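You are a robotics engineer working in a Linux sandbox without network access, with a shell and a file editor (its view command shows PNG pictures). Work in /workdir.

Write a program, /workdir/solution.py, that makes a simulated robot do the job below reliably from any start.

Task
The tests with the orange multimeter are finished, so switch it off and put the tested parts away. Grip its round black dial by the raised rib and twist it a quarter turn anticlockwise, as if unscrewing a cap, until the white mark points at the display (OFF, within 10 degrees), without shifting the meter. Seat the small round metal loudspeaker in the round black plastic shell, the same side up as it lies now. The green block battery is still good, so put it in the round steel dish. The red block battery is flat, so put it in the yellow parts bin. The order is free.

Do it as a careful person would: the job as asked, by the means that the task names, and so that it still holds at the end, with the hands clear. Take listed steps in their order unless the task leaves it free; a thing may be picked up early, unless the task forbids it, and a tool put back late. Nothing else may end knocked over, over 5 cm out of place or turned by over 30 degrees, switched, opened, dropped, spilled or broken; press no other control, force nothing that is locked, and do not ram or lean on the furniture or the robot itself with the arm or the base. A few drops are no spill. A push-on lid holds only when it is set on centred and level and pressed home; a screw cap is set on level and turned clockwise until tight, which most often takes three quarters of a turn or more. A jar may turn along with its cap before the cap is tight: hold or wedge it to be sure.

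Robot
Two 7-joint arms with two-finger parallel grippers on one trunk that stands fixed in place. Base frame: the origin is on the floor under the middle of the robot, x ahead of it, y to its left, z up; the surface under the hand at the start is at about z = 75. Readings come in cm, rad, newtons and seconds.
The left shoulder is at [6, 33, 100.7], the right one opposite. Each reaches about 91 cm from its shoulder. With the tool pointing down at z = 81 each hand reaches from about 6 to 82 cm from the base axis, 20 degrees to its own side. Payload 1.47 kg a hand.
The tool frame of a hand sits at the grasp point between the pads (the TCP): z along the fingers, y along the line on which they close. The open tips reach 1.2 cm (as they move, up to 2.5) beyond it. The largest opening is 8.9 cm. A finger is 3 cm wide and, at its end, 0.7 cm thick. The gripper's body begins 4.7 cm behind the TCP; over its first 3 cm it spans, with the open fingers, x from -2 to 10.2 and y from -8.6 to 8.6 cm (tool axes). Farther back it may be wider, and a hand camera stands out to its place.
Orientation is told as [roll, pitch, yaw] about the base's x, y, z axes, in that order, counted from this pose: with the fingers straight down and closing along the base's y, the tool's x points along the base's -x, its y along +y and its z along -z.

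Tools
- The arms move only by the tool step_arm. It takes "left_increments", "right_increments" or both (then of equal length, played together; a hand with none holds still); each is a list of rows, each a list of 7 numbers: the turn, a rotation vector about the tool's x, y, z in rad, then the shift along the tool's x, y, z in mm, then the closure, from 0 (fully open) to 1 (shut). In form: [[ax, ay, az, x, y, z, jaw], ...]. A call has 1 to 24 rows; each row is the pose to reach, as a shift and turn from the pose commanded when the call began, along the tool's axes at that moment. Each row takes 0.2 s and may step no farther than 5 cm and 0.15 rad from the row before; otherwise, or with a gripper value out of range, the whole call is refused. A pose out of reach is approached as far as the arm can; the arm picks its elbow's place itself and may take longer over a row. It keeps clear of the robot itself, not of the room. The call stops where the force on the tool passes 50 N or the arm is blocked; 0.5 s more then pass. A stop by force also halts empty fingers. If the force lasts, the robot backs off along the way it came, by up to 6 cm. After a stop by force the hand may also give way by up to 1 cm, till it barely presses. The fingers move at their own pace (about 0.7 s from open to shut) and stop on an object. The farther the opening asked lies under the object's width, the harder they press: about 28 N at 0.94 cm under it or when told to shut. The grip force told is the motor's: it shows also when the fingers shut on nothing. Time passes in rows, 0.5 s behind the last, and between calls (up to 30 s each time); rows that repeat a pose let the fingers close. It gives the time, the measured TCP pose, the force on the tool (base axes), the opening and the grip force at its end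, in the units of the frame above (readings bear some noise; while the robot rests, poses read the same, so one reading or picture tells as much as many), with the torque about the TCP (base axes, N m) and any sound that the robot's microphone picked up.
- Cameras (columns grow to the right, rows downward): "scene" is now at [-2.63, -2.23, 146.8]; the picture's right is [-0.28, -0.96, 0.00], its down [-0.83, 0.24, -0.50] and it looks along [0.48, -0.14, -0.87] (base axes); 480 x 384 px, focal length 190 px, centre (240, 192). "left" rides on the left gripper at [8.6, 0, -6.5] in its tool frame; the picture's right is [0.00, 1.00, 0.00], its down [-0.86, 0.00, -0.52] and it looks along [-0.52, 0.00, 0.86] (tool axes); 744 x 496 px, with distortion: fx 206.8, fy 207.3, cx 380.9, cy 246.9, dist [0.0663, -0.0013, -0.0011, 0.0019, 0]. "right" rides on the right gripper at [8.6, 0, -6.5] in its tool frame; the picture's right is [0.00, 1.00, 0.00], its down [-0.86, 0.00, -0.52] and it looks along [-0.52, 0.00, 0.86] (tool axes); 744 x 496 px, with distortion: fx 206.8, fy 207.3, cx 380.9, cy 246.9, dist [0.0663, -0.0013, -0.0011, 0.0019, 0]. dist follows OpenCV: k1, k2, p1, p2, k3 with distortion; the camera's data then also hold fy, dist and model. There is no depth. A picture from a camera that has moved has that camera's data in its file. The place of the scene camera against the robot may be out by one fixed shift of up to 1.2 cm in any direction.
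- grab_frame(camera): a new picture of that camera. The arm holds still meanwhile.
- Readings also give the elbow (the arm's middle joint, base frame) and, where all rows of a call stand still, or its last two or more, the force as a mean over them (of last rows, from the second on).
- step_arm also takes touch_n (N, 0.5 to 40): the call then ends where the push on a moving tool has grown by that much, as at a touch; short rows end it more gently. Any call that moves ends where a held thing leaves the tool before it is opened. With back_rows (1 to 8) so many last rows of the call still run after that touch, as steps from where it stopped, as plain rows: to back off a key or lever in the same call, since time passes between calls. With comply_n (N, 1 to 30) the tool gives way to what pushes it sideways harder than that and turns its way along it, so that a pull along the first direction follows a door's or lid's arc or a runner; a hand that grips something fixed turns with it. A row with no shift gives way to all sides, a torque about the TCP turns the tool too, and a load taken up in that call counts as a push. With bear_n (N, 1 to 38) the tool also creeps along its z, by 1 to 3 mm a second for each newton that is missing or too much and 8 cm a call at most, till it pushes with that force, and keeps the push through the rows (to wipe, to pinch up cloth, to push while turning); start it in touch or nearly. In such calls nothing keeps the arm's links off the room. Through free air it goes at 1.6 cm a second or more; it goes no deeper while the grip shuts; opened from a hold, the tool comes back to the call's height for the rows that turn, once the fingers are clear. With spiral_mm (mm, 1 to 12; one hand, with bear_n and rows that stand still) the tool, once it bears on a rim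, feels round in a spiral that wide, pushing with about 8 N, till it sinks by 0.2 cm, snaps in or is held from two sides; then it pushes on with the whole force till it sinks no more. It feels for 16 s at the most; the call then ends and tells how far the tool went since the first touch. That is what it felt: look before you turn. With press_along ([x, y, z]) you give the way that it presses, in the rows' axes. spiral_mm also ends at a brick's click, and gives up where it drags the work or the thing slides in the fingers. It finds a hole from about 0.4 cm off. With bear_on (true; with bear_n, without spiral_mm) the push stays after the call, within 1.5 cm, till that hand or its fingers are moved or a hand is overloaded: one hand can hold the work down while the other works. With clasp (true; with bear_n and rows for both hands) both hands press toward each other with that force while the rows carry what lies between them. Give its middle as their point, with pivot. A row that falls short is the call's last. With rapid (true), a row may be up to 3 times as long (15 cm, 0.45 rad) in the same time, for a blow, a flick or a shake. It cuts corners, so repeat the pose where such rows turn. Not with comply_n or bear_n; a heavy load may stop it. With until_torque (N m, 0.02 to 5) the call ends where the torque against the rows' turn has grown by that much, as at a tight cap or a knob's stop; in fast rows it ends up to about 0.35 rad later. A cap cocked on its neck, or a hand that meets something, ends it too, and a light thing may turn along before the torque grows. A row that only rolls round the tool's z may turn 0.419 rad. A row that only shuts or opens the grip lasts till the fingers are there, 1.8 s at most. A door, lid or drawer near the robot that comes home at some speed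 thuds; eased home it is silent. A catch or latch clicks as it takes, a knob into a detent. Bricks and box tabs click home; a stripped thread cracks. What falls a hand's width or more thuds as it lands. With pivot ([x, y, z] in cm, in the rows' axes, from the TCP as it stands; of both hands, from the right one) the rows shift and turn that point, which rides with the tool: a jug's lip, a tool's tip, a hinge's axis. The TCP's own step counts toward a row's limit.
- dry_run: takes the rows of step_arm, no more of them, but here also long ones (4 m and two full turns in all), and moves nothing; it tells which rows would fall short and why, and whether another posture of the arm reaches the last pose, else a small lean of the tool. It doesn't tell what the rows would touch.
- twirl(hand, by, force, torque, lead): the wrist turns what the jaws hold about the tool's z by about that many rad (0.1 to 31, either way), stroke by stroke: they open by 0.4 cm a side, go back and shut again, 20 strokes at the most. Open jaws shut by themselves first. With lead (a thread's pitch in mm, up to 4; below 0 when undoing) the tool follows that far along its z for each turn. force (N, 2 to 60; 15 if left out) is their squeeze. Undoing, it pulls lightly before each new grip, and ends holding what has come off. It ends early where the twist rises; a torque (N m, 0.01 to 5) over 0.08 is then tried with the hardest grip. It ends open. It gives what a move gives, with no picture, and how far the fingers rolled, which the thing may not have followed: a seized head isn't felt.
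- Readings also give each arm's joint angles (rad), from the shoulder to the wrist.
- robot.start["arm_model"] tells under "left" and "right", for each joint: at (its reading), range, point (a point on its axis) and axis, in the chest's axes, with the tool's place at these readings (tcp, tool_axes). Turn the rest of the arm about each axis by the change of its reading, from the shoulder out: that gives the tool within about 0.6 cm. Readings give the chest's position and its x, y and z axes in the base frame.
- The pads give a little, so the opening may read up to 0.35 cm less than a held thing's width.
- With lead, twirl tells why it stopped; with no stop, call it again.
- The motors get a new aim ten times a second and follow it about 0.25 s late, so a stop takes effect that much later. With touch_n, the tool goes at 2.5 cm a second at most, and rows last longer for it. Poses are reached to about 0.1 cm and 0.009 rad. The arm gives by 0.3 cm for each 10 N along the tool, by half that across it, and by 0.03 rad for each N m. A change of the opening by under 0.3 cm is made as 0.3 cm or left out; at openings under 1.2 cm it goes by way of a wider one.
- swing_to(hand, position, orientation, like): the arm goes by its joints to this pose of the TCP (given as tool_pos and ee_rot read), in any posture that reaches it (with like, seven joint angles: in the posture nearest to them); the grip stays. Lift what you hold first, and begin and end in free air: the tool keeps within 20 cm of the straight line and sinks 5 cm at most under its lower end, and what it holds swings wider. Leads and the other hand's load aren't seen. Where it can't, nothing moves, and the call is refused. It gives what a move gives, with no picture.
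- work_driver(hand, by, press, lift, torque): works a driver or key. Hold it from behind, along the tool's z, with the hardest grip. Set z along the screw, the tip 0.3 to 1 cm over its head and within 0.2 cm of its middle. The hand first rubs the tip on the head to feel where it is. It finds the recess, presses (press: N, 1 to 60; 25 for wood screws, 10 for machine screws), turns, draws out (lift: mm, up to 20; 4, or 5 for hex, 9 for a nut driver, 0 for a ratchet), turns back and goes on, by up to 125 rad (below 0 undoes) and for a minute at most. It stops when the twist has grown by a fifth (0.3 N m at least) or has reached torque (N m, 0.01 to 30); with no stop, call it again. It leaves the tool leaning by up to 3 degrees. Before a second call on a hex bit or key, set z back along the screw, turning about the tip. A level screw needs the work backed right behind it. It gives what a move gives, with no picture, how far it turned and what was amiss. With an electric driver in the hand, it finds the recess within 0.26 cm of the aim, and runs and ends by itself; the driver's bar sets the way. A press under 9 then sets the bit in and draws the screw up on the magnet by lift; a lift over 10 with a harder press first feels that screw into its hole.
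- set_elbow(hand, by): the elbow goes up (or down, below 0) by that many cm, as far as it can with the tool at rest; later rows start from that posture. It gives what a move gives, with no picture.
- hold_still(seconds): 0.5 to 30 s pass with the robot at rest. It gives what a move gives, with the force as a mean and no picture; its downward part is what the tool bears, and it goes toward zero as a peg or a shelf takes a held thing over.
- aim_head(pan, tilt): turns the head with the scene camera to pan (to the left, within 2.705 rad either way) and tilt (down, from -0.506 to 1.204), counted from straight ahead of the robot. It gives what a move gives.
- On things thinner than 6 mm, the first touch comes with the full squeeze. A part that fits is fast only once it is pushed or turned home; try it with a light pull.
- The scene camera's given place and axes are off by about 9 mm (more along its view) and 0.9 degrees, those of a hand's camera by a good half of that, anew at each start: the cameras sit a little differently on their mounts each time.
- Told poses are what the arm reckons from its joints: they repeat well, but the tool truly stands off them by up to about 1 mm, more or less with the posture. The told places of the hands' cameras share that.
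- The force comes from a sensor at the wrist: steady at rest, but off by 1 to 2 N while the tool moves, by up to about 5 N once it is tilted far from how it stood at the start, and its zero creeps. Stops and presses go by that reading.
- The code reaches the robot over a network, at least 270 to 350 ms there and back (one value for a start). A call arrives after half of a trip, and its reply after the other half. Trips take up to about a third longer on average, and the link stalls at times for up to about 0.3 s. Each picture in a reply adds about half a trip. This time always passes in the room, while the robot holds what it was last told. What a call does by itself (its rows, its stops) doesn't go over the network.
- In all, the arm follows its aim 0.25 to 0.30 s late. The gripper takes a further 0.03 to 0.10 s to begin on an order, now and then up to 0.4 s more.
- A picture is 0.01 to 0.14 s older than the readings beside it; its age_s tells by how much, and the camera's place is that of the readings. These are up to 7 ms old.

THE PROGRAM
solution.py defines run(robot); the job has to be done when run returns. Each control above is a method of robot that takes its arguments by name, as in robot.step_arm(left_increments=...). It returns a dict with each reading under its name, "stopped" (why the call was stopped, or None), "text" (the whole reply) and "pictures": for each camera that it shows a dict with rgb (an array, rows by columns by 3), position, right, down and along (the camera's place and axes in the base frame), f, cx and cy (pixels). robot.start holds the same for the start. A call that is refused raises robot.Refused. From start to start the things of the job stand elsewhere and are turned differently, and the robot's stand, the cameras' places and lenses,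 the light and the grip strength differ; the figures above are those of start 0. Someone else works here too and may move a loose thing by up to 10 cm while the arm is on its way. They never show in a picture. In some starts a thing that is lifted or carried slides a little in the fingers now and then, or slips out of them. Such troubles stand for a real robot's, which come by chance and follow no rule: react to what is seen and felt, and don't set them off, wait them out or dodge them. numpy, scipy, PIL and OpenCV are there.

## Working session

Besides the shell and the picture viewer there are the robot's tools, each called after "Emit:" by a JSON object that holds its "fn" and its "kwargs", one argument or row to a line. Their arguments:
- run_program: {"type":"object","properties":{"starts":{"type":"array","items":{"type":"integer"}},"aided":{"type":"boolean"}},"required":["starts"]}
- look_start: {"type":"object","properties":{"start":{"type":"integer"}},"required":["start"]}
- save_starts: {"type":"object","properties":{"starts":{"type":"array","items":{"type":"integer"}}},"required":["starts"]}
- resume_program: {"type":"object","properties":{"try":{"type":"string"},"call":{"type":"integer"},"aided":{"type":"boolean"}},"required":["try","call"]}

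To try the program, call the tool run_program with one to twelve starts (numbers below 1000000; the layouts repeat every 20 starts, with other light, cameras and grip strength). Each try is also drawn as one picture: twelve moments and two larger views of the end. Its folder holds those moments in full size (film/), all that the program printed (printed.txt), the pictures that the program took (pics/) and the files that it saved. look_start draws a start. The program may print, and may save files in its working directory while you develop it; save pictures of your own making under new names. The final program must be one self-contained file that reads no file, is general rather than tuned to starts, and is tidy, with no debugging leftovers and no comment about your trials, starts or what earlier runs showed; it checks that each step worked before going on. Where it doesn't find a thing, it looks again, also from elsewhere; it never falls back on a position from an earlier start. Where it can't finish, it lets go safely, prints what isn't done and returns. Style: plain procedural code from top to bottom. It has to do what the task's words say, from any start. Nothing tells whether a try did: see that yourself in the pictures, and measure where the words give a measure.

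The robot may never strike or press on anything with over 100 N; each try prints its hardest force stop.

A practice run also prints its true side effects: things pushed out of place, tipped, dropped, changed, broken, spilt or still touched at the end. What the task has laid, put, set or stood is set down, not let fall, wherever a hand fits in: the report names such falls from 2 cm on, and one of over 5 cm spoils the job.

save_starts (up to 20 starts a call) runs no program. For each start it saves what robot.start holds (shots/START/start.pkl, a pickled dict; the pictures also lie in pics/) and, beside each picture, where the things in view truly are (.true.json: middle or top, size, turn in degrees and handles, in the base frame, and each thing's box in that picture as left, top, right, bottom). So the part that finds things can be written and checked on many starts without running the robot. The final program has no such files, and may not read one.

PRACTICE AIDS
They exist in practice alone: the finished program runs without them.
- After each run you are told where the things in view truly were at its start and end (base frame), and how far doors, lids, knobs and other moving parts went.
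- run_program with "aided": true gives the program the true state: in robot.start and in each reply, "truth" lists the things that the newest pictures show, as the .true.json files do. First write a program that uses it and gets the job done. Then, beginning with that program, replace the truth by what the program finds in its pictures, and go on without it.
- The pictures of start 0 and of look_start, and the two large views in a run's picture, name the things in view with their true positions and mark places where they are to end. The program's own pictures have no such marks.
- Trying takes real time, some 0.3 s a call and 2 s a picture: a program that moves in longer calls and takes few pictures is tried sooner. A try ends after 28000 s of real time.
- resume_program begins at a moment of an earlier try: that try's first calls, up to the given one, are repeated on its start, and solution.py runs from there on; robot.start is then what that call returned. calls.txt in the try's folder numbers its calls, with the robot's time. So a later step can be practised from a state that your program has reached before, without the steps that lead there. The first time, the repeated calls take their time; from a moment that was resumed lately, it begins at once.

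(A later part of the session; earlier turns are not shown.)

```bash
cd /workdir/dev && cat p1_head.py p2_cam.py
```

```text
"""Switches the multimeter off and puts the loudspeaker and the two block batteries away.

The left hand turns the dial and the right hand moves the parts. Each hand first
calibrates its own camera against the bench. Lengths are in cm and angles in rad.
"""
import itertools

import cv2
import numpy as np
from scipy import ndimage, optimize
from scipy.spatial.transform import Rotation

# The bench and the things on it. Heights count from the bench top.
TABLE = 75.0
TRAVEL = TABLE + 19.0                     # TCP height at which a loaded hand clears the bin
BATTERY_SIZES = np.array([[4.6, 2.6, 1.7], [4.6, 1.7, 2.6]])   # without terminals: lying flat, lying on its edge
BATTERY_LENGTH, BATTERY_WIDTH, BATTERY_THICKNESS = 4.8, 2.6, 1.7
BIN_SIZE = np.array([23.5, 15.0, 12.5])
BIN_WALL, BIN_FLOOR, BIN_FRONT_HEIGHT = 0.45, 0.4, 6.8
BIN_YELLOW = 0.27                         # least yellowness of the bin in a picture
DISH_RADIUS, DISH_FLOOR_RADIUS, DISH_FLOOR, DISH_HEIGHT = 7.35, 5.6, 1.4, 4.2
SHELL_RADIUS, SHELL_HEIGHT, SHELL_SEAT = 3.36, 1.6, 0.9
SPEAKER_RADIUS, SPEAKER_RIM, SPEAKER_HEIGHT = 2.83, 0.2, 1.9
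MAGNET_WIDTH = 2.7
TICKS_RADIUS, METER_FACE, DIAL_DISC, RIB_TOP, RIB_WIDTH = 2.6, 3.1, 3.4, 3.9, 0.9
DISPLAY_DISTANCE = 7.6                    # from the middle of the dial
BOTTLE_RADIUS, BOTTLE_HEIGHT = 5.0, 23.0

# The arms and their grippers.
FULL_OPENING = 8.89
POINTING_DOWN = np.diag([-1.0, 1.0, -1.0])
CAMERA_OFFSET = 8.6                       # along the tool's x
SPARE_OPENING, RELEASE_OPENING = 1.4, 0.7   # over a part's width, to reach around it and to let it go
SHOULDERS = {"left": np.array([6.0, 33.0, 100.7]), "right": np.array([6.0, -33.0, 100.7])}
WRIST_PLAY = 2.7                          # either way from the middle of the last joint's range

# Where each part belongs, and the poses (x, y, z, yaw) from which each hand looks over its half of the bench.
HOMES = {"speaker": "shell", "green": "dish", "red": "bin"}
WORDS = {"speaker": "the loudspeaker", "shell": "the black shell", "green": "the green battery", "dish": "the steel dish",
         "red": "the red battery", "bin": "the yellow bin", "dial": "the dial"}
SURVEY = {"left": [(44, 25, 98, 0.6), (36, 22, 94, 2.0), (36, 25, 98, 3.4), (36, 25, 94, 4.8)],
          "right": [(37, -34, 101, 0.3), (48, -36, 101, 1.6), (56, -30, 101, 3.0), (56, -12, 96, 4.0),
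                    (44, -4, 95, 4.9), (42, -4, 95, 2.4), (38, -14, 96, 0.7)]}
MOST_SURVEYS, MOST_TRIES = 12, 14
WORK_AREA = {"left": np.array([38.0, 22.0]), "right": np.array([47.0, -20.0])}

state = {}      # the latest readings, and for each hand its pose, ordered opening, load and camera calibration
places = {}     # where things were last seen: (x, y, yaw)


class Trouble(Exception):
    """A step did not work and has to be begun afresh."""


def unit(angle):
    return np.stack([np.cos(angle), np.sin(angle)], -1)


def wrapped(angle):
    return (angle + np.pi) % (2 * np.pi) - np.pi


def at_height(xy, height):
    return np.array([xy[0], xy[1], TABLE + height])


# ---------------------------------------------------------------- the hand's shape

def axes_of(poses):
    """Tool axes, as columns, of poses (x, y, z, roll, pitch, yaw)."""
    return Rotation.from_euler("xyz", poses[..., 3:]).as_matrix() @ POINTING_DOWN


def fingertip(opening):
    """How far the fingertips reach beyond the TCP."""
    return np.interp(opening, [2.6, 3.5, 4.4, 5.3, 7.1, 8.9], [2.5, 2.45, 2.36, 2.24, 1.84, 1.23])


def prism(*sections):
    """Corners of a convex solid from its cross sections (z, x from, x to, y from, y to)."""
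    return np.array([[x, y, s[0]] for s in sections for x in s[1:3] for y in s[3:5]], float)


def finger_solids(opening):
    inner, tip = opening / 2, fingertip(opening)
    knuckle = np.interp(opening, [0, 2.6, 4.4, 8.9], [5.1, 6.35, 7.1, 8.6])
    level = -np.interp(opening, [0, 2.6, 4.4, 8.9], [4.3, 4.6, 5.1, 7.0])
    finger = prism((tip, -1.55, 1.55, inner, inner + 0.7), (tip - 0.8, -1.55, 1.55, inner, inner + 1.4),
                   (tip - 4.2, -1.55, 1.55, inner, inner + 1.4))
    link = prism((tip - 4.2, -1.4, 1.4, inner, inner + 1.4), (level, -1.1, 1.1, 1.5, knuckle), (-8.5, -1.1, 1.1, 1.5, 5.0))
    return [solid * [1, side, 1] for solid in (finger, link) for side in (1, -1)]


def hand_points(opening):
    """Points all over the gripper, its camera and the wrist, in the tool frame."""
    body = prism((-4.3, -2.4, 2.4, -5.0, 5.0), (-14.5, -3.5, 3.5, -4.5, 4.5))
    wrist = prism((-14.5, -4.2, 4.2, -2, 2), (-14.5, -2, 2, -4.5, 4.5), (-28, -4.5, 4.5, -2, 2), (-28, -2, 2, -5, 5))
    back_box = prism((-7.7, -5.6, -3.0, -1.9, 1.9), (-12.1, -5.6, -3.0, -1.9, 1.9))
    camera = prism((-6.3, 8.2, 10.0, -1.6, 1.6), (-8.6, 7.3, 10.8, -1.6, 1.6), (-12.5, 3.0, 6.0, -1.0, 1.0))
    solids = finger_solids(opening) + [body, wrist, back_box, camera]
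    points = np.concatenate(solids + [np.linspace(a, b, 2 + int(np.linalg.norm(a - b) / 0.7))
                                      for solid in solids for a, b in itertools.combinations(solid, 2)])
    return points[np.unique(np.round(points), axis=0, return_index=True)[1]]


# ---------------------------------------------------------------- pictures

def mounted(view, mount):
    """Place and axes (columns right, down, along) of a view's camera, corrected by its mounting error."""
    return view["told_at"] + view["told_axes"] @ mount[:3], view["told_axes"] @ Rotation.from_rotvec(mount[3:]).as_matrix()


def project(view, points):
    x, y, z = np.moveaxis((points - view["at"]) @ view["axes"], -1, 0)
    x, y = x / np.maximum(z, 1e-3), y / np.maximum(z, 1e-3)
    k1, k2, p1, p2, k3 = view["dist"]
    r2 = np.minimum(x * x + y * y, 9.0)
    gain = 1 + r2 * (k1 + r2 * (k2 + r2 * k3))
    u = x * gain + 2 * p1 * x * y + p2 * (r2 + 2 * x * x)
    v = y * gain + 2 * p2 * x * y + p1 * (r2 + 2 * y * y)
    return np.clip(np.stack([view["cx"] + view["f"] * u, view["cy"] + view["fy"] * v], -1), -3000, 3000)


def sample(view, points, *layers):
    """What the view's layers show at a two-dimensional array of points in the room."""
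    pixels = project(view, points).astype(np.float32)
    return [cv2.remap(view[layer], pixels, None, cv2.INTER_LINEAR) for layer in layers]


def plane(centre, height, half, cell):
    steps = np.arange(-round(half / cell), round(half / cell) + 1) * cell
    x, y = np.meshgrid(centre[0] + steps, centre[1] + steps, indexing="ij")
    return np.stack([x, y, np.full_like(x, TABLE + height)], -1)


def bench_colours(view):
    colours, clear = sample(view, plane(view["at"] + 8 * view["axes"][:, 2], 0, 25, 0.5), "rgb", "clear")
    return colours[clear > 0.99]


def bench_tint(views):
    """The colour cast of a camera, from the white bench top."""
    colours = np.concatenate([bench_colours(view) for view in views])
    colours = colours[colours.max(1) < 250]
    bright = colours[colours.min(1) >= np.percentile(colours.min(1), 75)]
    return np.median(bright / bright.mean(1, keepdims=True), 0).astype(np.float32)


def make_view(picture, pose, opening, mount, tint):
    """A picture with its camera, the mask of where it sees the bench well, and its colour layers."""
    view = {key: picture[key] for key in ("f", "fy", "cx", "cy", "dist")}
    view["shot"] = picture, pose, opening
    view["told_at"] = np.array(picture["position"], float)
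    view["told_axes"] = np.stack([picture["right"], picture["down"], picture["along"]], 1)
    view["at"], view["axes"] = mounted(view, mount)
    rgb = picture["rgb"].astype(np.float32)
    hidden = np.ones(rgb.shape[:2], np.uint8)
    hidden[1:int(0.75 * len(hidden)), 1:-1] = 0
    fingers = np.zeros_like(hidden)
    for solid in finger_solids(opening):
        corners = project(view, pose[:3] + solid @ axes_of(pose).T).astype(np.int32)
        cv2.fillConvexPoly(fingers, cv2.convexHull(corners), 1)
    margin = 7 if mount.any() else 41
    view["clear"] = 1 - np.float32(hidden | cv2.dilate(fingers, np.ones((margin, margin), np.uint8)))
    view["rgb"] = cv2.GaussianBlur(rgb / np.float32(tint), (0, 0), 0.6)
    white = np.percentile(bench_colours(view).min(1), 88)
    red, green, blue = np.moveaxis(view["rgb"] / np.float32(white), -1, 0)
    top = np.maximum(np.maximum(red, green), blue) + 0.08
    view["light"] = np.log((red + green + blue) / 3 + 0.1)
    view["yellow"] = (np.minimum(red, green) - blue) / top
    view["red"] = (red - np.maximum(green, blue) - np.maximum(green - blue, 0)) / top
    view["green"] = (green - red - 2 * np.maximum(blue - green, 0)) / top
    return view


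def peak_offset(before, peak, after):
    return 0.5 * (before - after) / np.minimum(before - 2 * peak + after, -1e-9)


def match_views(views, centre, reach):
    """Small marks seen in two views each, as rows of (view, view, ray, ray) with the rays in camera axes."""
    cell, patch = 0.1, 9
    search = round(reach / cell) + patch
    grid = plane(centre, 0, 35, cell)
    tops, seen = [], []
    for view in views:
        light, clear = sample(view, grid, "light", "clear")
        steep = np.linalg.norm(grid - view["at"], axis=-1) < 1.55 * (view["at"][2] - TABLE)
        tops.append(cv2.GaussianBlur(light, (0, 0), 0.8))
        seen.append(ndimage.minimum_filter((clear > 0.99) & steep, 2 * patch + 5, mode="constant"))
    matches = []
    for a, b in itertools.combinations(range(len(views)), 2):
        both = np.pad(np.uint8(seen[a] & seen[b])[search:-search, search:-search], search)
        corners = cv2.goodFeaturesToTrack(tops[a], 250, 0.001, 7, mask=both, blockSize=7)
        for j, i in [] if corners is None else corners.reshape(-1, 2).astype(int):
            score = cv2.matchTemplate(tops[b][i - search:i + search + 1, j - search:j + search + 1],
                                      tops[a][i - patch:i + patch + 1, j - patch:j + patch + 1], cv2.TM_CCOEFF_NORMED)
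            m, n = np.unravel_index(score.argmax(), score.shape)
            best = score[m, n]
            if best < 0.85 or min(m, n) == 0 or max(m, n) == len(score) - 1:
                continue
            shift = np.array([m + peak_offset(*score[m - 1:m + 2, n]), n + peak_offset(*score[m, n - 1:n + 2])])
            score[max(m - 3, 0):m + 4, max(n - 3, 0):n + 4] = 0
            if 1 - score.max() > 1.8 * (1 - best):
                there = grid[i, j] + cell * np.append(shift - (search - patch), 0)
                matches.append([a, b, *((grid[i, j] - views[a]["at"]) @ views[a]["axes"]),
                                *((there - views[b]["at"]) @ views[b]["axes"])])
    return np.array(matches).reshape(-1, 8)


def crossings(views, matches, mount):
    """By how much the two rays of each match miss each other, and at what height."""
    at, axes = map(np.array, zip(*[mounted(view, mount) for view in views]))
    a, b = matches[:, :2].astype(int).T
    ray_a = np.einsum("nij,nj->ni", axes[a], matches[:, 2:5])
    ray_b = np.einsum("nij,nj->ni", axes[b], matches[:, 5:])
    normal = np.cross(ray_a, ray_b)
    size = np.linalg.norm(normal, axis=1) + 1e-9
    depth = np.sum(np.cross(at[b] - at[a], ray_b) * normal, 1) / size ** 2
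    return np.sum((at[b] - at[a]) * normal, 1) / size, at[a, 2] + depth * ray_a[:, 2] - TABLE


def calibrate(views, centre):
    """The mounting error of a hand camera that took these views with the tool upright, or None.

    Matched rays must meet, which fixes all but the height; many marks lie on the bench and none below, which fixes that.
    """
    up = views[0]["told_axes"][2]
    sideways = np.linalg.svd(up[None])[2][1:]
    spread = np.array([1.0, 1.0, 0.02, 0.02, 0.02])
    fit, rise = np.zeros(5), 0.0

    def mount(values):
        return np.append(values[:2] @ sideways + rise * up, values[2:])

    for reach, scales in (3.0, (0.3, 0.1)), (2.0, (0.1, 0.05)):
        matches = match_views(views, centre, reach)
        if len(matches) < 60:
            return None
        for scale in scales:
            fit = optimize.least_squares(lambda v: np.append(crossings(views, matches, mount(v))[0] / scale, v / spread),
                                         fit, loss="cauchy", x_scale=spread).x
        miss, height = crossings(views, matches, mount(fit))
        good = np.abs(miss) < 0.1
        levels = np.arange(-2.5, 2.5, 0.01)
        above = height[good, None] - levels
        rise -= levels[(np.exp(-0.5 * (above / 0.08) ** 2) - (above < -0.25)).sum(0).argmax()]
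        for view in views:
            view["at"], view["axes"] = mounted(view, mount(fit))
    return mount(fit) if good.sum() >= 60 and good.mean() > 0.5 else None
```

```bash
cd /workdir/dev && cat p4_move.py p5_look.py
```

```text
# ---------------------------------------------------------------- keeping clear of things

def footprint(name):
    """Half the straight sides, the corner radius and the height of a thing."""
    if name in ("red", "green"):
        return [BATTERY_LENGTH / 2, BATTERY_WIDTH / 2], 0, BATTERY_WIDTH
    return {"bin": (BIN_SIZE[:2] / 2, 0, BIN_SIZE[2]), "dish": (0, DISH_RADIUS, DISH_HEIGHT),
            "shell": (0, SHELL_RADIUS, SHELL_HEIGHT), "speaker": (0, SPEAKER_RADIUS, SPEAKER_HEIGHT + SHELL_SEAT),
            "dial": (0, TICKS_RADIUS, RIB_TOP), "bottle": (0, BOTTLE_RADIUS, BOTTLE_HEIGHT)}[name]


def along_and_across(name, points):
    return (points[..., :2] - places[name][:2]) @ unit(places[name][2] + np.array([0, np.pi / 2])).T


def edge_distance(name, points):
    """How far points lie outside a thing as seen from above; negative within it."""
    half, radius, _ = footprint(name)
    along, across = np.moveaxis(np.abs(along_and_across(name, points)) - half, -1, 0)
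    return np.hypot(np.maximum(along, 0), np.maximum(across, 0)) + np.minimum(np.maximum(along, across), 0) - radius


def container_at(spot):
    """The bin, dish or shell that a spot lies in, or None."""
    return next((name for name in HOMES.values() if name in places and edge_distance(name, spot) < 0), None)


def floor_at(spot):
    return {"bin": BIN_FLOOR, "dish": DISH_FLOOR, "shell": SHELL_SEAT, None: 0.0}[container_at(spot)]


def clearance(poses, shape, ignore=()):
    """For each pose, the least distance from a shape that rides with the tool to the things on the bench."""
    points = poses[:, None, :3] + shape @ axes_of(poses).transpose(0, 2, 1)
    heights = points[..., 2] - TABLE
    least = np.full(len(poses), 99.0)
    for name in set(places) - set(ignore):
        gap = edge_distance(name, points)
        if name == "bin":
            along, across = np.moveaxis(along_and_across(name, points), -1, 0)
            over_front = np.minimum.reduce([along, BIN_SIZE[1] / 2 - BIN_WALL - np.abs(across), heights - BIN_FRONT_HEIGHT])
            gap = np.maximum.reduce([gap, -gap - BIN_WALL, over_front])
        elif name == "dish":
            gap = np.maximum(gap, -gap - np.interp(heights, [DISH_FLOOR, DISH_HEIGHT], [DISH_RADIUS - DISH_FLOOR_RADIUS, 0.6]))
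        least = np.minimum(least, np.maximum(gap, heights - footprint(name)[2]).min(1))
    return least


# ---------------------------------------------------------------- moving

def upright(position, yaw):
    return np.array([*position, 0, 0, yaw], float)


def raised(pose, by):
    return pose + [0, 0, by, 0, 0, 0]


def note(reply):
    """Keeps a reply's readings. Each hand's yaw is counted on through whole turns."""
    state["reply"] = reply
    for hand in "left", "right":
        pose, last_yaw = np.array([*reply[hand + "_tool_pos"], *reply[hand + "_ee_rot"]]), state[hand]["pose"][5]
        pose[5] = last_yaw + wrapped(pose[5] - last_yaw)
        state[hand]["pose"] = pose


def middle_yaw(hand):
    """The yaw at which the last joint would stand in the middle of its range."""
    return state[hand]["pose"][5] - state[hand]["wrist_sense"] * state["reply"][hand + "_joint angles"][6]


def yaw_choices(hand, yaw, period):
    """All of yaw + n * period that the wrist can take."""
    yaws = yaw + period * np.arange(-round(5 * np.pi / period), round(5 * np.pi / period))
    return yaws[np.abs(yaws - middle_yaw(hand)) < WRIST_PLAY]


def rows_through(hand, poses):
    """The step_arm argument that takes a hand through these poses."""
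    here = state[hand]["pose"]
    turns = Rotation.from_matrix(axes_of(here).T @ axes_of(poses)).as_rotvec()
    for before, turn in zip(turns, turns[1:]):
        if np.linalg.norm(turn - before) > np.pi:       # keep on through a half turn
            turn *= 1 - 2 * np.pi / np.linalg.norm(turn)
    shifts = 10 * (poses[:, :3] - here[:3]) @ axes_of(here)
    closure = np.full(len(poses), 1 - state[hand]["opening"] / FULL_OPENING)
    return {hand + "_increments": np.column_stack([turns, shifts, closure]).tolist()}


def follow(robot, hand, poses, **options):
    """Plays one call of rows. Tells whether it ended at a touch that was asked for; any other stop is trouble."""
    note(robot.step_arm(**rows_through(hand, poses), **options))
    stopped = state["reply"]["stopped"]
    if stopped and not ("touch_n" in options and "as much as was asked" in stopped):
        raise Trouble(stopped)
    return bool(stopped)


def move(robot, hand, goal, step=4.0, **options):
    """Moves straight to a pose in rows of at most step cm. Tells whether it ended early at a touch."""
    for _ in range(12):
        start = state[hand]["pose"]
        count = int(np.ceil(max(np.linalg.norm((goal - start)[:3]) / step, np.linalg.norm((goal - start)[3:]) / 0.13, 1)))
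        if follow(robot, hand, np.linspace(start, goal, count + 1)[1:23], **options):
            return True
        if count <= 22:
            break
    return False


def settle(robot, hand, goal):
    """Takes out what is left of the way to a pose."""
    for _ in range(3):
        error = state[hand]["pose"] - goal
        if np.abs(error[:3]).max() < 0.07 and np.abs(error[3:]).max() < 0.01:
            return
        move(robot, hand, goal, 1.0)
    if np.abs(state[hand]["pose"] - goal)[:3].max() > 0.3:
        raise Trouble("the arm does not reach its pose")


def set_jaws(robot, hand, opening):
    """Orders an opening, waits for the fingers and gives the opening that they came to."""
    state[hand]["opening"] = opening
    follow(robot, hand, state[hand]["pose"][None])
    return state["reply"][hand + "_opening"]


def holding(hand):
    return state[hand]["opening"] == 0 and state["reply"][hand + "_opening"] > 0.5


def rise(robot, hand, height):
    pose = state[hand]["pose"]
    if pose[2] < height - 0.2:
        move(robot, hand, raised(pose, height - pose[2]), 1.5)


def reachable(robot, hand, goal):
    reply = robot.dry_run(**rows_through(hand, np.linspace(state[hand]["pose"], goal, 21)[1:]))
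    return "every row is in reach" in reply["text"]


def best_pose(robot, hand, poses, costs):
    """The index of the cheapest pose that the arm reaches. Turning the wrist far and folding the arm tightly cost extra."""
    yaws, pointing = poses[:, 5], axes_of(poses)[..., 2]
    stretch = np.linalg.norm(poses[:, :3] - 28 * pointing - SHOULDERS[hand], axis=1)
    costs = costs + 0.05 * np.abs(yaws - state[hand]["pose"][5]) + 0.03 * (yaws - middle_yaw(hand)) ** 2
    costs += 0.25 * np.maximum(23 - stretch, 0)
    for _ in range(30):
        best = costs.argmin()
        if not np.isfinite(costs[best]):
            break
        if reachable(robot, hand, poses[best]):
            return best
        costs[best] = np.inf
        costs += 0.2 * (np.abs(yaws - yaws[best]) < 0.3) + 0.2 * (np.linalg.norm(pointing - pointing[best], axis=1) < 0.08)
    raise Trouble("there is no room for the hand")


def travel(robot, hand, goal):
    """Goes up, across at the least height that is clear, and carefully down to a pose.

    A hand with a load stays low, so that the load cannot fall far.
    """
    start, load = state[hand]["pose"], state[hand]["load"]
    shape = hand_points(state["reply"][hand + "_opening"])
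    if load:
        shape = np.concatenate([shape, state["underside"]])
    for height in np.arange(TABLE + 7.5 if load else TRAVEL, TABLE + 32, 1.0):
        first, last = raised(start, max(height - start[2], 0)), raised(goal, max(height - goal[2], 0))
        room = clearance(np.linspace(first, last, 30), shape, [load])
        if room.min() > np.clip(min(room[0], room[-1]) - 0.1, 0.5, 1.5):
            break
    rise(robot, hand, first[2])
    move(robot, hand, last, 2.5 if load else 4.0)
    if last[2] > goal[2] + 0.01:
        settle(robot, hand, last)
        if move(robot, hand, goal, 0.5, touch_n=4):
            raise Trouble("the hand met something on its way down")


# ---------------------------------------------------------------- looking

def look(robot, hand):
    picture = robot.grab_frame(camera=hand)["pictures"][hand]
    return make_view(picture, state[hand]["pose"], state["reply"][hand + "_opening"], state[hand]["mount"], state[hand]["tint"])


def sight(name, views, centre, half):
    """Looks for a thing within half of centre in these views, and notes its place if it is there."""
    if name == "bin":
        place = find_bin(views, centre, half)
    elif name == "bottle":
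        place = find_bottle(views, centre, half)
    elif name in ("red", "green"):
        place = find_battery(name, views, centre, half)
    else:
        place = find_round(name, views, centre, half)
        if place is not None and name != "dish" and len(views) == 1:
            exact = refine_round(name, views[0], place, floor_at(place) if name == "speaker" else 0)
            place = place if exact is None else exact
    if place is not None:
        places[name] = np.append(place, 0) if len(place) == 2 else place
    return place is not None


def survey(robot, hand):
    """Looks over the hand's half of the bench, each time from other poses, and notes where things are."""
    if state[hand]["surveys"] == MOST_SURVEYS:
        raise Trouble("looking over the bench once more would not help")
    variant = state[hand]["surveys"] % 3
    state[hand]["surveys"] += 1
    views = []
    for x, y, z, yaw in SURVEY[hand]:
        travel(robot, hand, upright((x, y, z + 3 * variant), yaw + 0.5 * variant * np.sign(middle_yaw(hand) - yaw)))
        views.append(look(robot, hand))
    if not state[hand]["mount"].any():
        mount = calibrate(views, WORK_AREA[hand])
        if mount is None:
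            raise Trouble("the hand's camera could not be calibrated")
        state[hand]["mount"], state[hand]["tint"] = mount, bench_tint(views)
        views = [make_view(*view["shot"], mount, state[hand]["tint"]) for view in views]
    for name in ["dial"] if hand == "left" else ["bin", "bottle", "dish", "shell", "speaker", "green", "red"]:
        if name != state[hand]["load"] and not sight(name, views, WORK_AREA[hand], 35) and name in WORDS:
            print("Not seen in this look over the bench:", WORDS[name])


def look_down(robot, hand, name, yaw):
    """Takes a picture from above the last place of a thing, with the hand turned as near to yaw as may be."""
    height, ahead = {"bin": (26, 3.0), "dial": (18, 3.5), "dish": (14, 3.0)}.get(name, (19, 1.5))
    if state[hand]["load"] and name == "shell":
        height = 9
    height = max(height, 0 if state[hand]["load"] else TRAVEL - TABLE)
    poses = np.array([upright(at_height(places[name][:2] + (CAMERA_OFFSET - ahead) * unit(turn), height + extra), turn)
                      for turn in yaw_choices(hand, yaw, np.pi / 6) for extra in (0, 4, 8, 12)])
    room = clearance(poses, hand_points(state["reply"][hand + "_opening"]), [state[hand]["load"]])
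    costs = np.where(room > 1.5, np.abs(wrapped(poses[:, 5] - yaw)) + 0.3 * poses[:, 2], np.inf)
    travel(robot, hand, poses[best_pose(robot, hand, poses, costs)])
    return look(robot, hand)


def locate(robot, hand, name, yaw=None):
    """Finds a thing afresh from straight above, and gives that view.

    If it is not where it was, the hand looks from other sides and then over the whole bench.
    """
    if yaw is None and name == "bin" and name in places:
        yaws = yaw_choices(hand, places[name][2] + np.pi / 2, np.pi)
        yaw = yaws[np.abs(yaws - state[hand]["pose"][5]).argmin()]
    yaw = state[hand]["pose"][5] if yaw is None else yaw
    misses = 0
    for _ in range(8):
        if name in places and misses % 3 < 2:
            expected = places[name][:2]
            view = look_down(robot, hand, name, yaw + np.pi * (misses % 3))
            if not sight(name, [view], expected, 13):
                misses += 1
            elif np.linalg.norm(places[name][:2] - expected) < 1.5:
                return view
        elif misses < 5:
            survey(robot, hand)
            misses = 3 * (misses // 3 + 1)
    raise Trouble(WORDS[name] + " was not found")


def free_spot(robot, hand):
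    """A patch of bare bench near the hand, well away from the bin."""
    pose = state[hand]["pose"]
    travel(robot, hand, upright((*pose[:2], max(pose[2], TRAVEL)), pose[5]))
    cell = 0.3
    grid = plane(pose, 0, 24, cell)
    light, yellow, red, green, clear = sample(look(robot, hand), grid, "light", "yellow", "red", "green", "clear")
    light = cv2.medianBlur(light, 3)
    ragged = ndimage.maximum_filter(light, 3) - ndimage.minimum_filter(light, 3) > 0.3
    busy = (clear < 0.99) | (light < -0.8) | ragged | (np.maximum(np.maximum(yellow, red), green) > 0.25)
    room = ndimage.distance_transform_edt(np.pad(~busy, 1))[1:-1, 1:-1] * cell
    for name in set(places) - {state[hand]["load"]}:
        room = np.minimum(room, edge_distance(name, grid) - (5 if name in ("bin", "bottle") else 0))
    score = np.minimum(room, 5) - 0.04 * np.linalg.norm(grid[..., :2] - pose[:2], axis=-1)
    best = np.unravel_index(score.argmax(), score.shape)
    if room[best] < 2.5:
        raise Trouble("there is no bare patch of bench in sight")
    return grid[best][:2]
```

```bash
cd /workdir/dev && cat p6_job.py
```

```text
# ---------------------------------------------------------------- the dial

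def inspect_dial(robot):
    """The directions in which the dial's mark and the display lie from the middle of the dial."""
    for turn in 0, 1.5, -1.5:
        view = locate(robot, "left", "dial", middle_yaw("left") + turn)
        directions = read_dial(view, places["dial"][:2])
        if directions is not None:
            return directions
    raise Trouble("the dial could not be read")


def twist_dial(robot, mark, by):
    """Grips the rib and turns it, pressing down so that the meter stays put on the bench."""
    hand, opening = "left", RIB_WIDTH + 1.3
    yaws = yaw_choices(hand, mark, np.pi)
    yaw = yaws[np.abs(yaws + by / 2 - middle_yaw(hand)).argmin()]
    grip = upright(at_height(places["dial"], DIAL_DISC + fingertip(opening)), yaw)
    set_jaws(robot, hand, opening)
    travel(robot, hand, raised(grip, 5.0))
    settle(robot, hand, raised(grip, 5.0))
    expected = places["dial"][:2]
    if sight("dial", [look(robot, hand)], expected, 12) and np.linalg.norm(places["dial"][:2] - expected) > 0.5:
        raise Trouble("the meter has been moved")
    if not move(robot, hand, raised(grip, 1.2), 0.5, touch_n=4):
        settle(robot, hand, raised(grip, 1.2))
        move(robot, hand, raised(grip, -0.5), 0.15, touch_n=2)
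    if abs(state[hand]["pose"][2] - grip[2]) > 0.35:
        raise Trouble("the fingers did not come down beside the rib")
    grip[2] = state[hand]["pose"][2] + 0.1
    move(robot, hand, grip)
    if abs(set_jaws(robot, hand, 0) - RIB_WIDTH) > 0.4:
        raise Trouble("the fingers did not close on the rib")
    shares = np.concatenate([np.zeros(5), np.linspace(0, 1, 18)[1:], np.ones(2)])
    follow(robot, hand, state[hand]["pose"] + np.outer(shares, [0, 0, 0, 0, 0, by]), bear_n=15)
    set_jaws(robot, hand, opening)
    rise(robot, hand, TRAVEL)


def switch_off(robot):
    """Tells whether the dial stands at OFF; if it does not, turns it there."""
    mark, display = inspect_dial(robot)
    if abs(wrapped(display - mark)) < np.radians(5):
        return True
    twist_dial(robot, mark, wrapped(display - mark))
    return False


# ---------------------------------------------------------------- the parts

def finger_pose(spot, angles, opening, tip_height, floor):
    """The pose with these angles whose fingertips stand around a spot, tip_height above its floor or just clear of it."""
    axes = axes_of(np.array([0, 0, 0, *angles]))
    dip = 1.55 * abs(axes[2, 0]) + (opening / 2 + 0.7) * abs(axes[2, 1])
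    between_pads = at_height(spot, floor + max(tip_height, dip + 0.3) - 0.5 * axes[2, 2])
    return np.append(between_pads - (fingertip(opening) - 0.5) * axes[:, 2], angles)


def plan_grip(robot, name):
    """The pose and the width of the best grip on a part. The hand leans away from whatever stands close by."""
    hand, place = "right", places[name]
    floor, pitches = floor_at(place), np.radians([0, 7, -7, 13, -13, 19, -19, 25, -25, 31, -31])
    if name == "speaker":
        ways = [(MAGNET_WIDTH, yaw_choices(hand, 0, np.pi / 12), [0], [0], 0)]
    else:
        ways = [(BATTERY_WIDTH, yaw_choices(hand, place[2], np.pi), np.radians([0, 6, -6, 12, -12]), [0, 0.8, -0.8], 0)]
        for skew in np.radians([0, 12, -12, 24, -24]):      # end to end, if need be over the corners
            ways.append((BATTERY_LENGTH * np.cos(skew) + BATTERY_WIDTH * abs(np.sin(skew)),
                         yaw_choices(hand, place[2] + np.pi / 2 + skew, np.pi), [0], [0, 0.5, -0.5],
                         (0.9 if name == "red" else 0.3) + 3.5 * abs(skew)))
    poses, widths, costs = [], [], []
    for width, yaws, rolls, shifts, cost in ways:
        options = np.array(list(itertools.product(rolls, pitches, yaws, shifts)))
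        batch = np.array([finger_pose(place[:2] + shift * unit(angles[2]), angles, width + SPARE_OPENING,
                                      0.8 if name == "speaker" else 0.45, floor) for *angles, shift in options])
        room = clearance(batch, hand_points(width + SPARE_OPENING), [name, "shell" if floor == SHELL_SEAT else None])
        cost += np.abs(options) @ [5, 1.5, 0, 0.6] + 4 * options[:, 1] ** 2 - 3 * np.minimum(room, 1.0)
        for tried in state["tried"]:
            cost += 1.5 * (np.linalg.norm(batch[:, :2] - tried[:2], axis=1) < 2) * (np.abs(np.sin(batch[:, 5] - tried[5])) < 0.5)
        poses.extend(batch)
        widths.extend([width] * len(batch))
        costs.extend(np.where(room > 0.1, cost, np.inf))
    best = best_pose(robot, hand, np.array(poses), np.array(costs))
    return poses[best], widths[best]


def underside(name):
    """Points around the foot of a part where it lies."""
    place = places[name]
    if name == "speaker":
        offsets = SPEAKER_RADIUS * unit(np.arange(12) * np.pi / 6)
    else:
        offsets = [along * BATTERY_LENGTH * unit(place[2]) + across * BATTERY_WIDTH * unit(place[2] + np.pi / 2)
                   for along in (-0.5, 0, 0.5) for across in (-0.5, 0.5)]
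    return np.array([at_height(place[:2] + offset, floor_at(place)) for offset in offsets])


def pick_up(robot, name):
    """Grips a part, after a last look from just above it, and notes how it sits in the hand."""
    hand = "right"
    grip, width = plan_grip(robot, name)
    set_jaws(robot, hand, width + SPARE_OPENING)
    travel(robot, hand, raised(grip, 6.0))
    planned_for = places[name]
    if not sight(name, [look(robot, hand)], planned_for[:2], 12):
        print("The last look did not show", WORDS[name])
    change = places[name] - planned_for
    if np.linalg.norm(change[:2]) > 1.6 or abs(np.sin(change[2])) > 0.3:
        raise Trouble(WORDS[name] + " has been moved")
    places[name] = planned_for
    state["tried"].append(grip)
    touched = move(robot, hand, raised(grip, 2.0), 0.5, touch_n=4)
    if not touched:
        settle(robot, hand, raised(grip, 2.0))
        touched = move(robot, hand, grip, 0.2, touch_n=2.5)
    if state[hand]["pose"][2] - grip[2] > 0.85:
        raise Trouble("the fingers met something before they were around " + WORDS[name])
    if touched:
        grip = raised(grip, state[hand]["pose"][2] + 0.12 - grip[2])
    settle(robot, hand, grip)
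    closed_to = set_jaws(robot, hand, 0)
    if min(abs(closed_to - side) for side in ([width] if name == "speaker" else [width, BATTERY_THICKNESS, BATTERY_LENGTH])) > 0.4:
        set_jaws(robot, hand, width + SPARE_OPENING)
        raise Trouble("the fingers did not close properly on " + WORDS[name])
    pose = state[hand]["pose"]
    state[hand]["load"], state["grip"] = name, pose
    state["underside"] = (underside(name) - pose[:3]) @ axes_of(pose)
    state["regrip"] = name == "red" and closed_to > 3.5     # held end to end, it makes the hand too wide for the bin
    state["tried"].clear()
    rise(robot, hand, pose[2] + 3)


def plan_release(robot, spot):
    """The pose at which the part in the hand rests on a spot, as level as the room there allows."""
    hand, name, within = "right", state["right"]["load"], container_at(spot)
    if within == "bin":
        yaws, shifts = yaw_choices(hand, places["bin"][2], np.pi), [-1.5, 0.5, 2.5, 4.5]
    else:
        yaws, shifts = yaw_choices(hand, state[hand]["pose"][5], np.pi / 12), [0]
    lean = state["grip"][3:5]
    poses = np.array([[*(spot + shift * unit(yaw)), 0, *(share * lean), yaw]
                      for share in ([1] if name == "speaker" else [1, 0.6, 0.3, 0]) for yaw in yaws for shift in shifts])
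    foot = state["underside"] @ axes_of(poses).transpose(0, 2, 1)
    if within != "bin":
        poses[:, :2] -= foot[..., :2].mean(1)
    poses[:, 2] = TABLE + floor_at(spot) - foot[..., 2].min(1)
    shape = hand_points(state["reply"][hand + "_opening"] + RELEASE_OPENING)
    room = clearance(poses, np.concatenate([shape - [1.2, 0, 0], shape + [1.2, 0, 0]]), [name, "shell" if within == "shell" else None])
    costs = 2 * np.linalg.norm(poses[:, 3:5] - lean, axis=1) + 0.03 * np.linalg.norm(poses[:, :2] - spot, axis=1)
    return poses[best_pose(robot, hand, poses, np.where(room > 0.1, costs - 3 * np.minimum(room, 1.0), np.inf))]


def middle_of_load():
    pose = state["right"]["pose"]
    return pose[:3] + axes_of(pose) @ state["underside"].mean(0)


def feel_for_seat(robot):
    """Feels round on the shell's rim until the loudspeaker sinks in, and tells whether it did."""
    note(robot.step_arm(**rows_through("right", np.tile(state["right"]["pose"], (3, 1))), bear_n=5, spiral_mm=5))
    return "it sank" in (state["reply"]["stopped"] or "")


def release(robot):
    set_jaws(robot, "right", state["reply"]["right_opening"] + RELEASE_OPENING)
    places[state["right"]["load"]][:2] = middle_of_load()[:2]
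    state["right"]["load"] = None
    rise(robot, "right", TRAVEL)


def set_down(robot, spot):
    """Lowers the part in the hand onto a spot until it is felt to rest there, and lets go."""
    hand, name, within = "right", state["right"]["load"], container_at(spot)
    rest = plan_release(robot, spot)
    travel(robot, hand, raised(rest, 2.5))
    settle(robot, hand, raised(rest, 2.5))
    slide = speaker_slide(look(robot, hand), middle_of_load(), rest[5]) if within == "shell" else 0
    if abs(slide) > 0.25:
        state["underside"] -= np.append(slide * unit(rest[5]), 0) @ axes_of(rest)
        rest[:2] += slide * unit(rest[5])
        settle(robot, hand, raised(rest, 2.5))
    rests = move(robot, hand, raised(rest, -1.0), 0.15, touch_n=2.5)
    too_high = state[hand]["pose"][2] - rest[2]
    if within == "shell":
        rests = rests and too_high > -0.5 and (too_high < 0.35 or feel_for_seat(robot))
    elif within:
        rests = rests and too_high < 1.6
    if not holding(hand):
        raise Trouble(WORDS[name] + " has slipped out of the hand")
    if not rests:
        state["regrip"] = True
        raise Trouble(WORDS[name] + " did not come to rest where it should")
    release(robot)


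def set_aside(robot):
    set_down(robot, free_spot(robot, "right"))


def at_home(robot, name):
    """Looks at a part from above and tells whether it lies where it belongs."""
    home = HOMES[name]
    view = locate(robot, "right", name)
    if bin_has_moved(view):
        locate(robot, "right", "bin")
    if edge_distance(home, places[name]) > 0:
        return False
    if name == "speaker":
        both_seen = sight(home, [view], places[name][:2], 13) and sight(name, [view], places[name][:2], 1)
        return both_seen and np.linalg.norm(places[name][:2] - places[home][:2]) < 0.25
    locate(robot, "right", home)
    return edge_distance(home, places[name]) < -1


def put_away(robot, name):
    """Tells whether a part is where it belongs; if it is not, takes it there."""
    hand, home = "right", HOMES[name]
    if not state[hand]["load"]:
        for needed in home, "bin":
            if needed not in places:
                locate(robot, hand, needed)
        if at_home(robot, name):
            return True
        pick_up(robot, name)
    if state["regrip"]:
        set_aside(robot)
    else:
        locate(robot, hand, home, None if home == "bin" else plan_release(robot, places[home][:2])[5])
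        set_down(robot, places[home][:2])
    return False


# ---------------------------------------------------------------- the job

def recover(robot, hand):
    """Backs the hand straight up out of trouble. It keeps a part that it still holds."""
    load = state[hand]["load"]
    if load:
        set_jaws(robot, hand, 0)
        if not holding(hand):
            places[load][:2], state[hand]["load"] = middle_of_load()[:2], None
    elif state[hand]["opening"] == 0:
        set_jaws(robot, hand, state["reply"][hand + "_opening"] + RELEASE_OPENING)
    rise(robot, hand, state[hand]["pose"][2] + 3 if state[hand]["load"] else TRAVEL)


def let_go(robot):
    """Frees the right hand of a part that could not be put away: on a bare patch, or else on whatever lies below."""
    if safely(set_aside, robot) is None:
        recover(robot, "right")
    if state["right"]["load"]:
        pose = state["right"]["pose"]
        move(robot, "right", raised(pose, TABLE - pose[2]), 0.3, touch_n=2.5)
        release(robot)


def take_stock(robot):
    """Finds the things on the right hand's side, and most exactly the bin, which every move has to keep clear of."""
    survey(robot, "right")
    locate(robot, "right", "bin")
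    return True


def safely(step, robot, *arguments):
    """Whether a step found its work done, or None if it ran into trouble."""
    try:
        return bool(step(robot, *arguments))
    except (Trouble, robot.Refused) as trouble:
        print("Trouble:", trouble)
        return None


def work_at(robot, hand, step, *arguments):
    """Repeats a step until it finds its work done, and tells whether it did. The hand ends empty and clear."""
    troubles = 0
    for _ in range(MOST_TRIES):
        done = safely(step, robot, *arguments)
        if done:
            return True
        if done is None:
            safely(recover, robot, hand)
            troubles += 1
            if step is put_away and troubles % 3 == 0 and not state[hand]["load"]:
                safely(take_stock, robot)
    if state[hand]["load"]:
        safely(let_go, robot)
    return False


def run(robot):
    places.clear()
    state["tried"] = []
    for hand in "left", "right":
        state[hand] = {"pose": np.zeros(6), "opening": FULL_OPENING, "load": None, "surveys": 0, "mount": np.zeros(6), "tint": 1.0,
                       "wrist_sense": np.sign(robot.start["arm_model"][hand]["axis"][6][2])}
    note(robot.start)

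    switched_off = work_at(robot, "left", switch_off)
    safely(travel, robot, "left", upright((36, 34, TABLE + 26), middle_yaw("left")))

    work_at(robot, "right", take_stock)
    done = {}
    for _ in range(2):      # the second round checks that nothing has been disturbed since
        for name in HOMES:
            done[name] = work_at(robot, "right", put_away, name)
    safely(rise, robot, "right", TABLE + 26)

    if not switched_off:
        print("Not done: the multimeter is not switched off.")
    for name, home in HOMES.items():
        if not done[name]:
            print(f"Not done: {WORDS[name]} is not in {WORDS[home]}.")
    if switched_off and all(done.values()):
        print("The multimeter is off and the parts are put away.")
```

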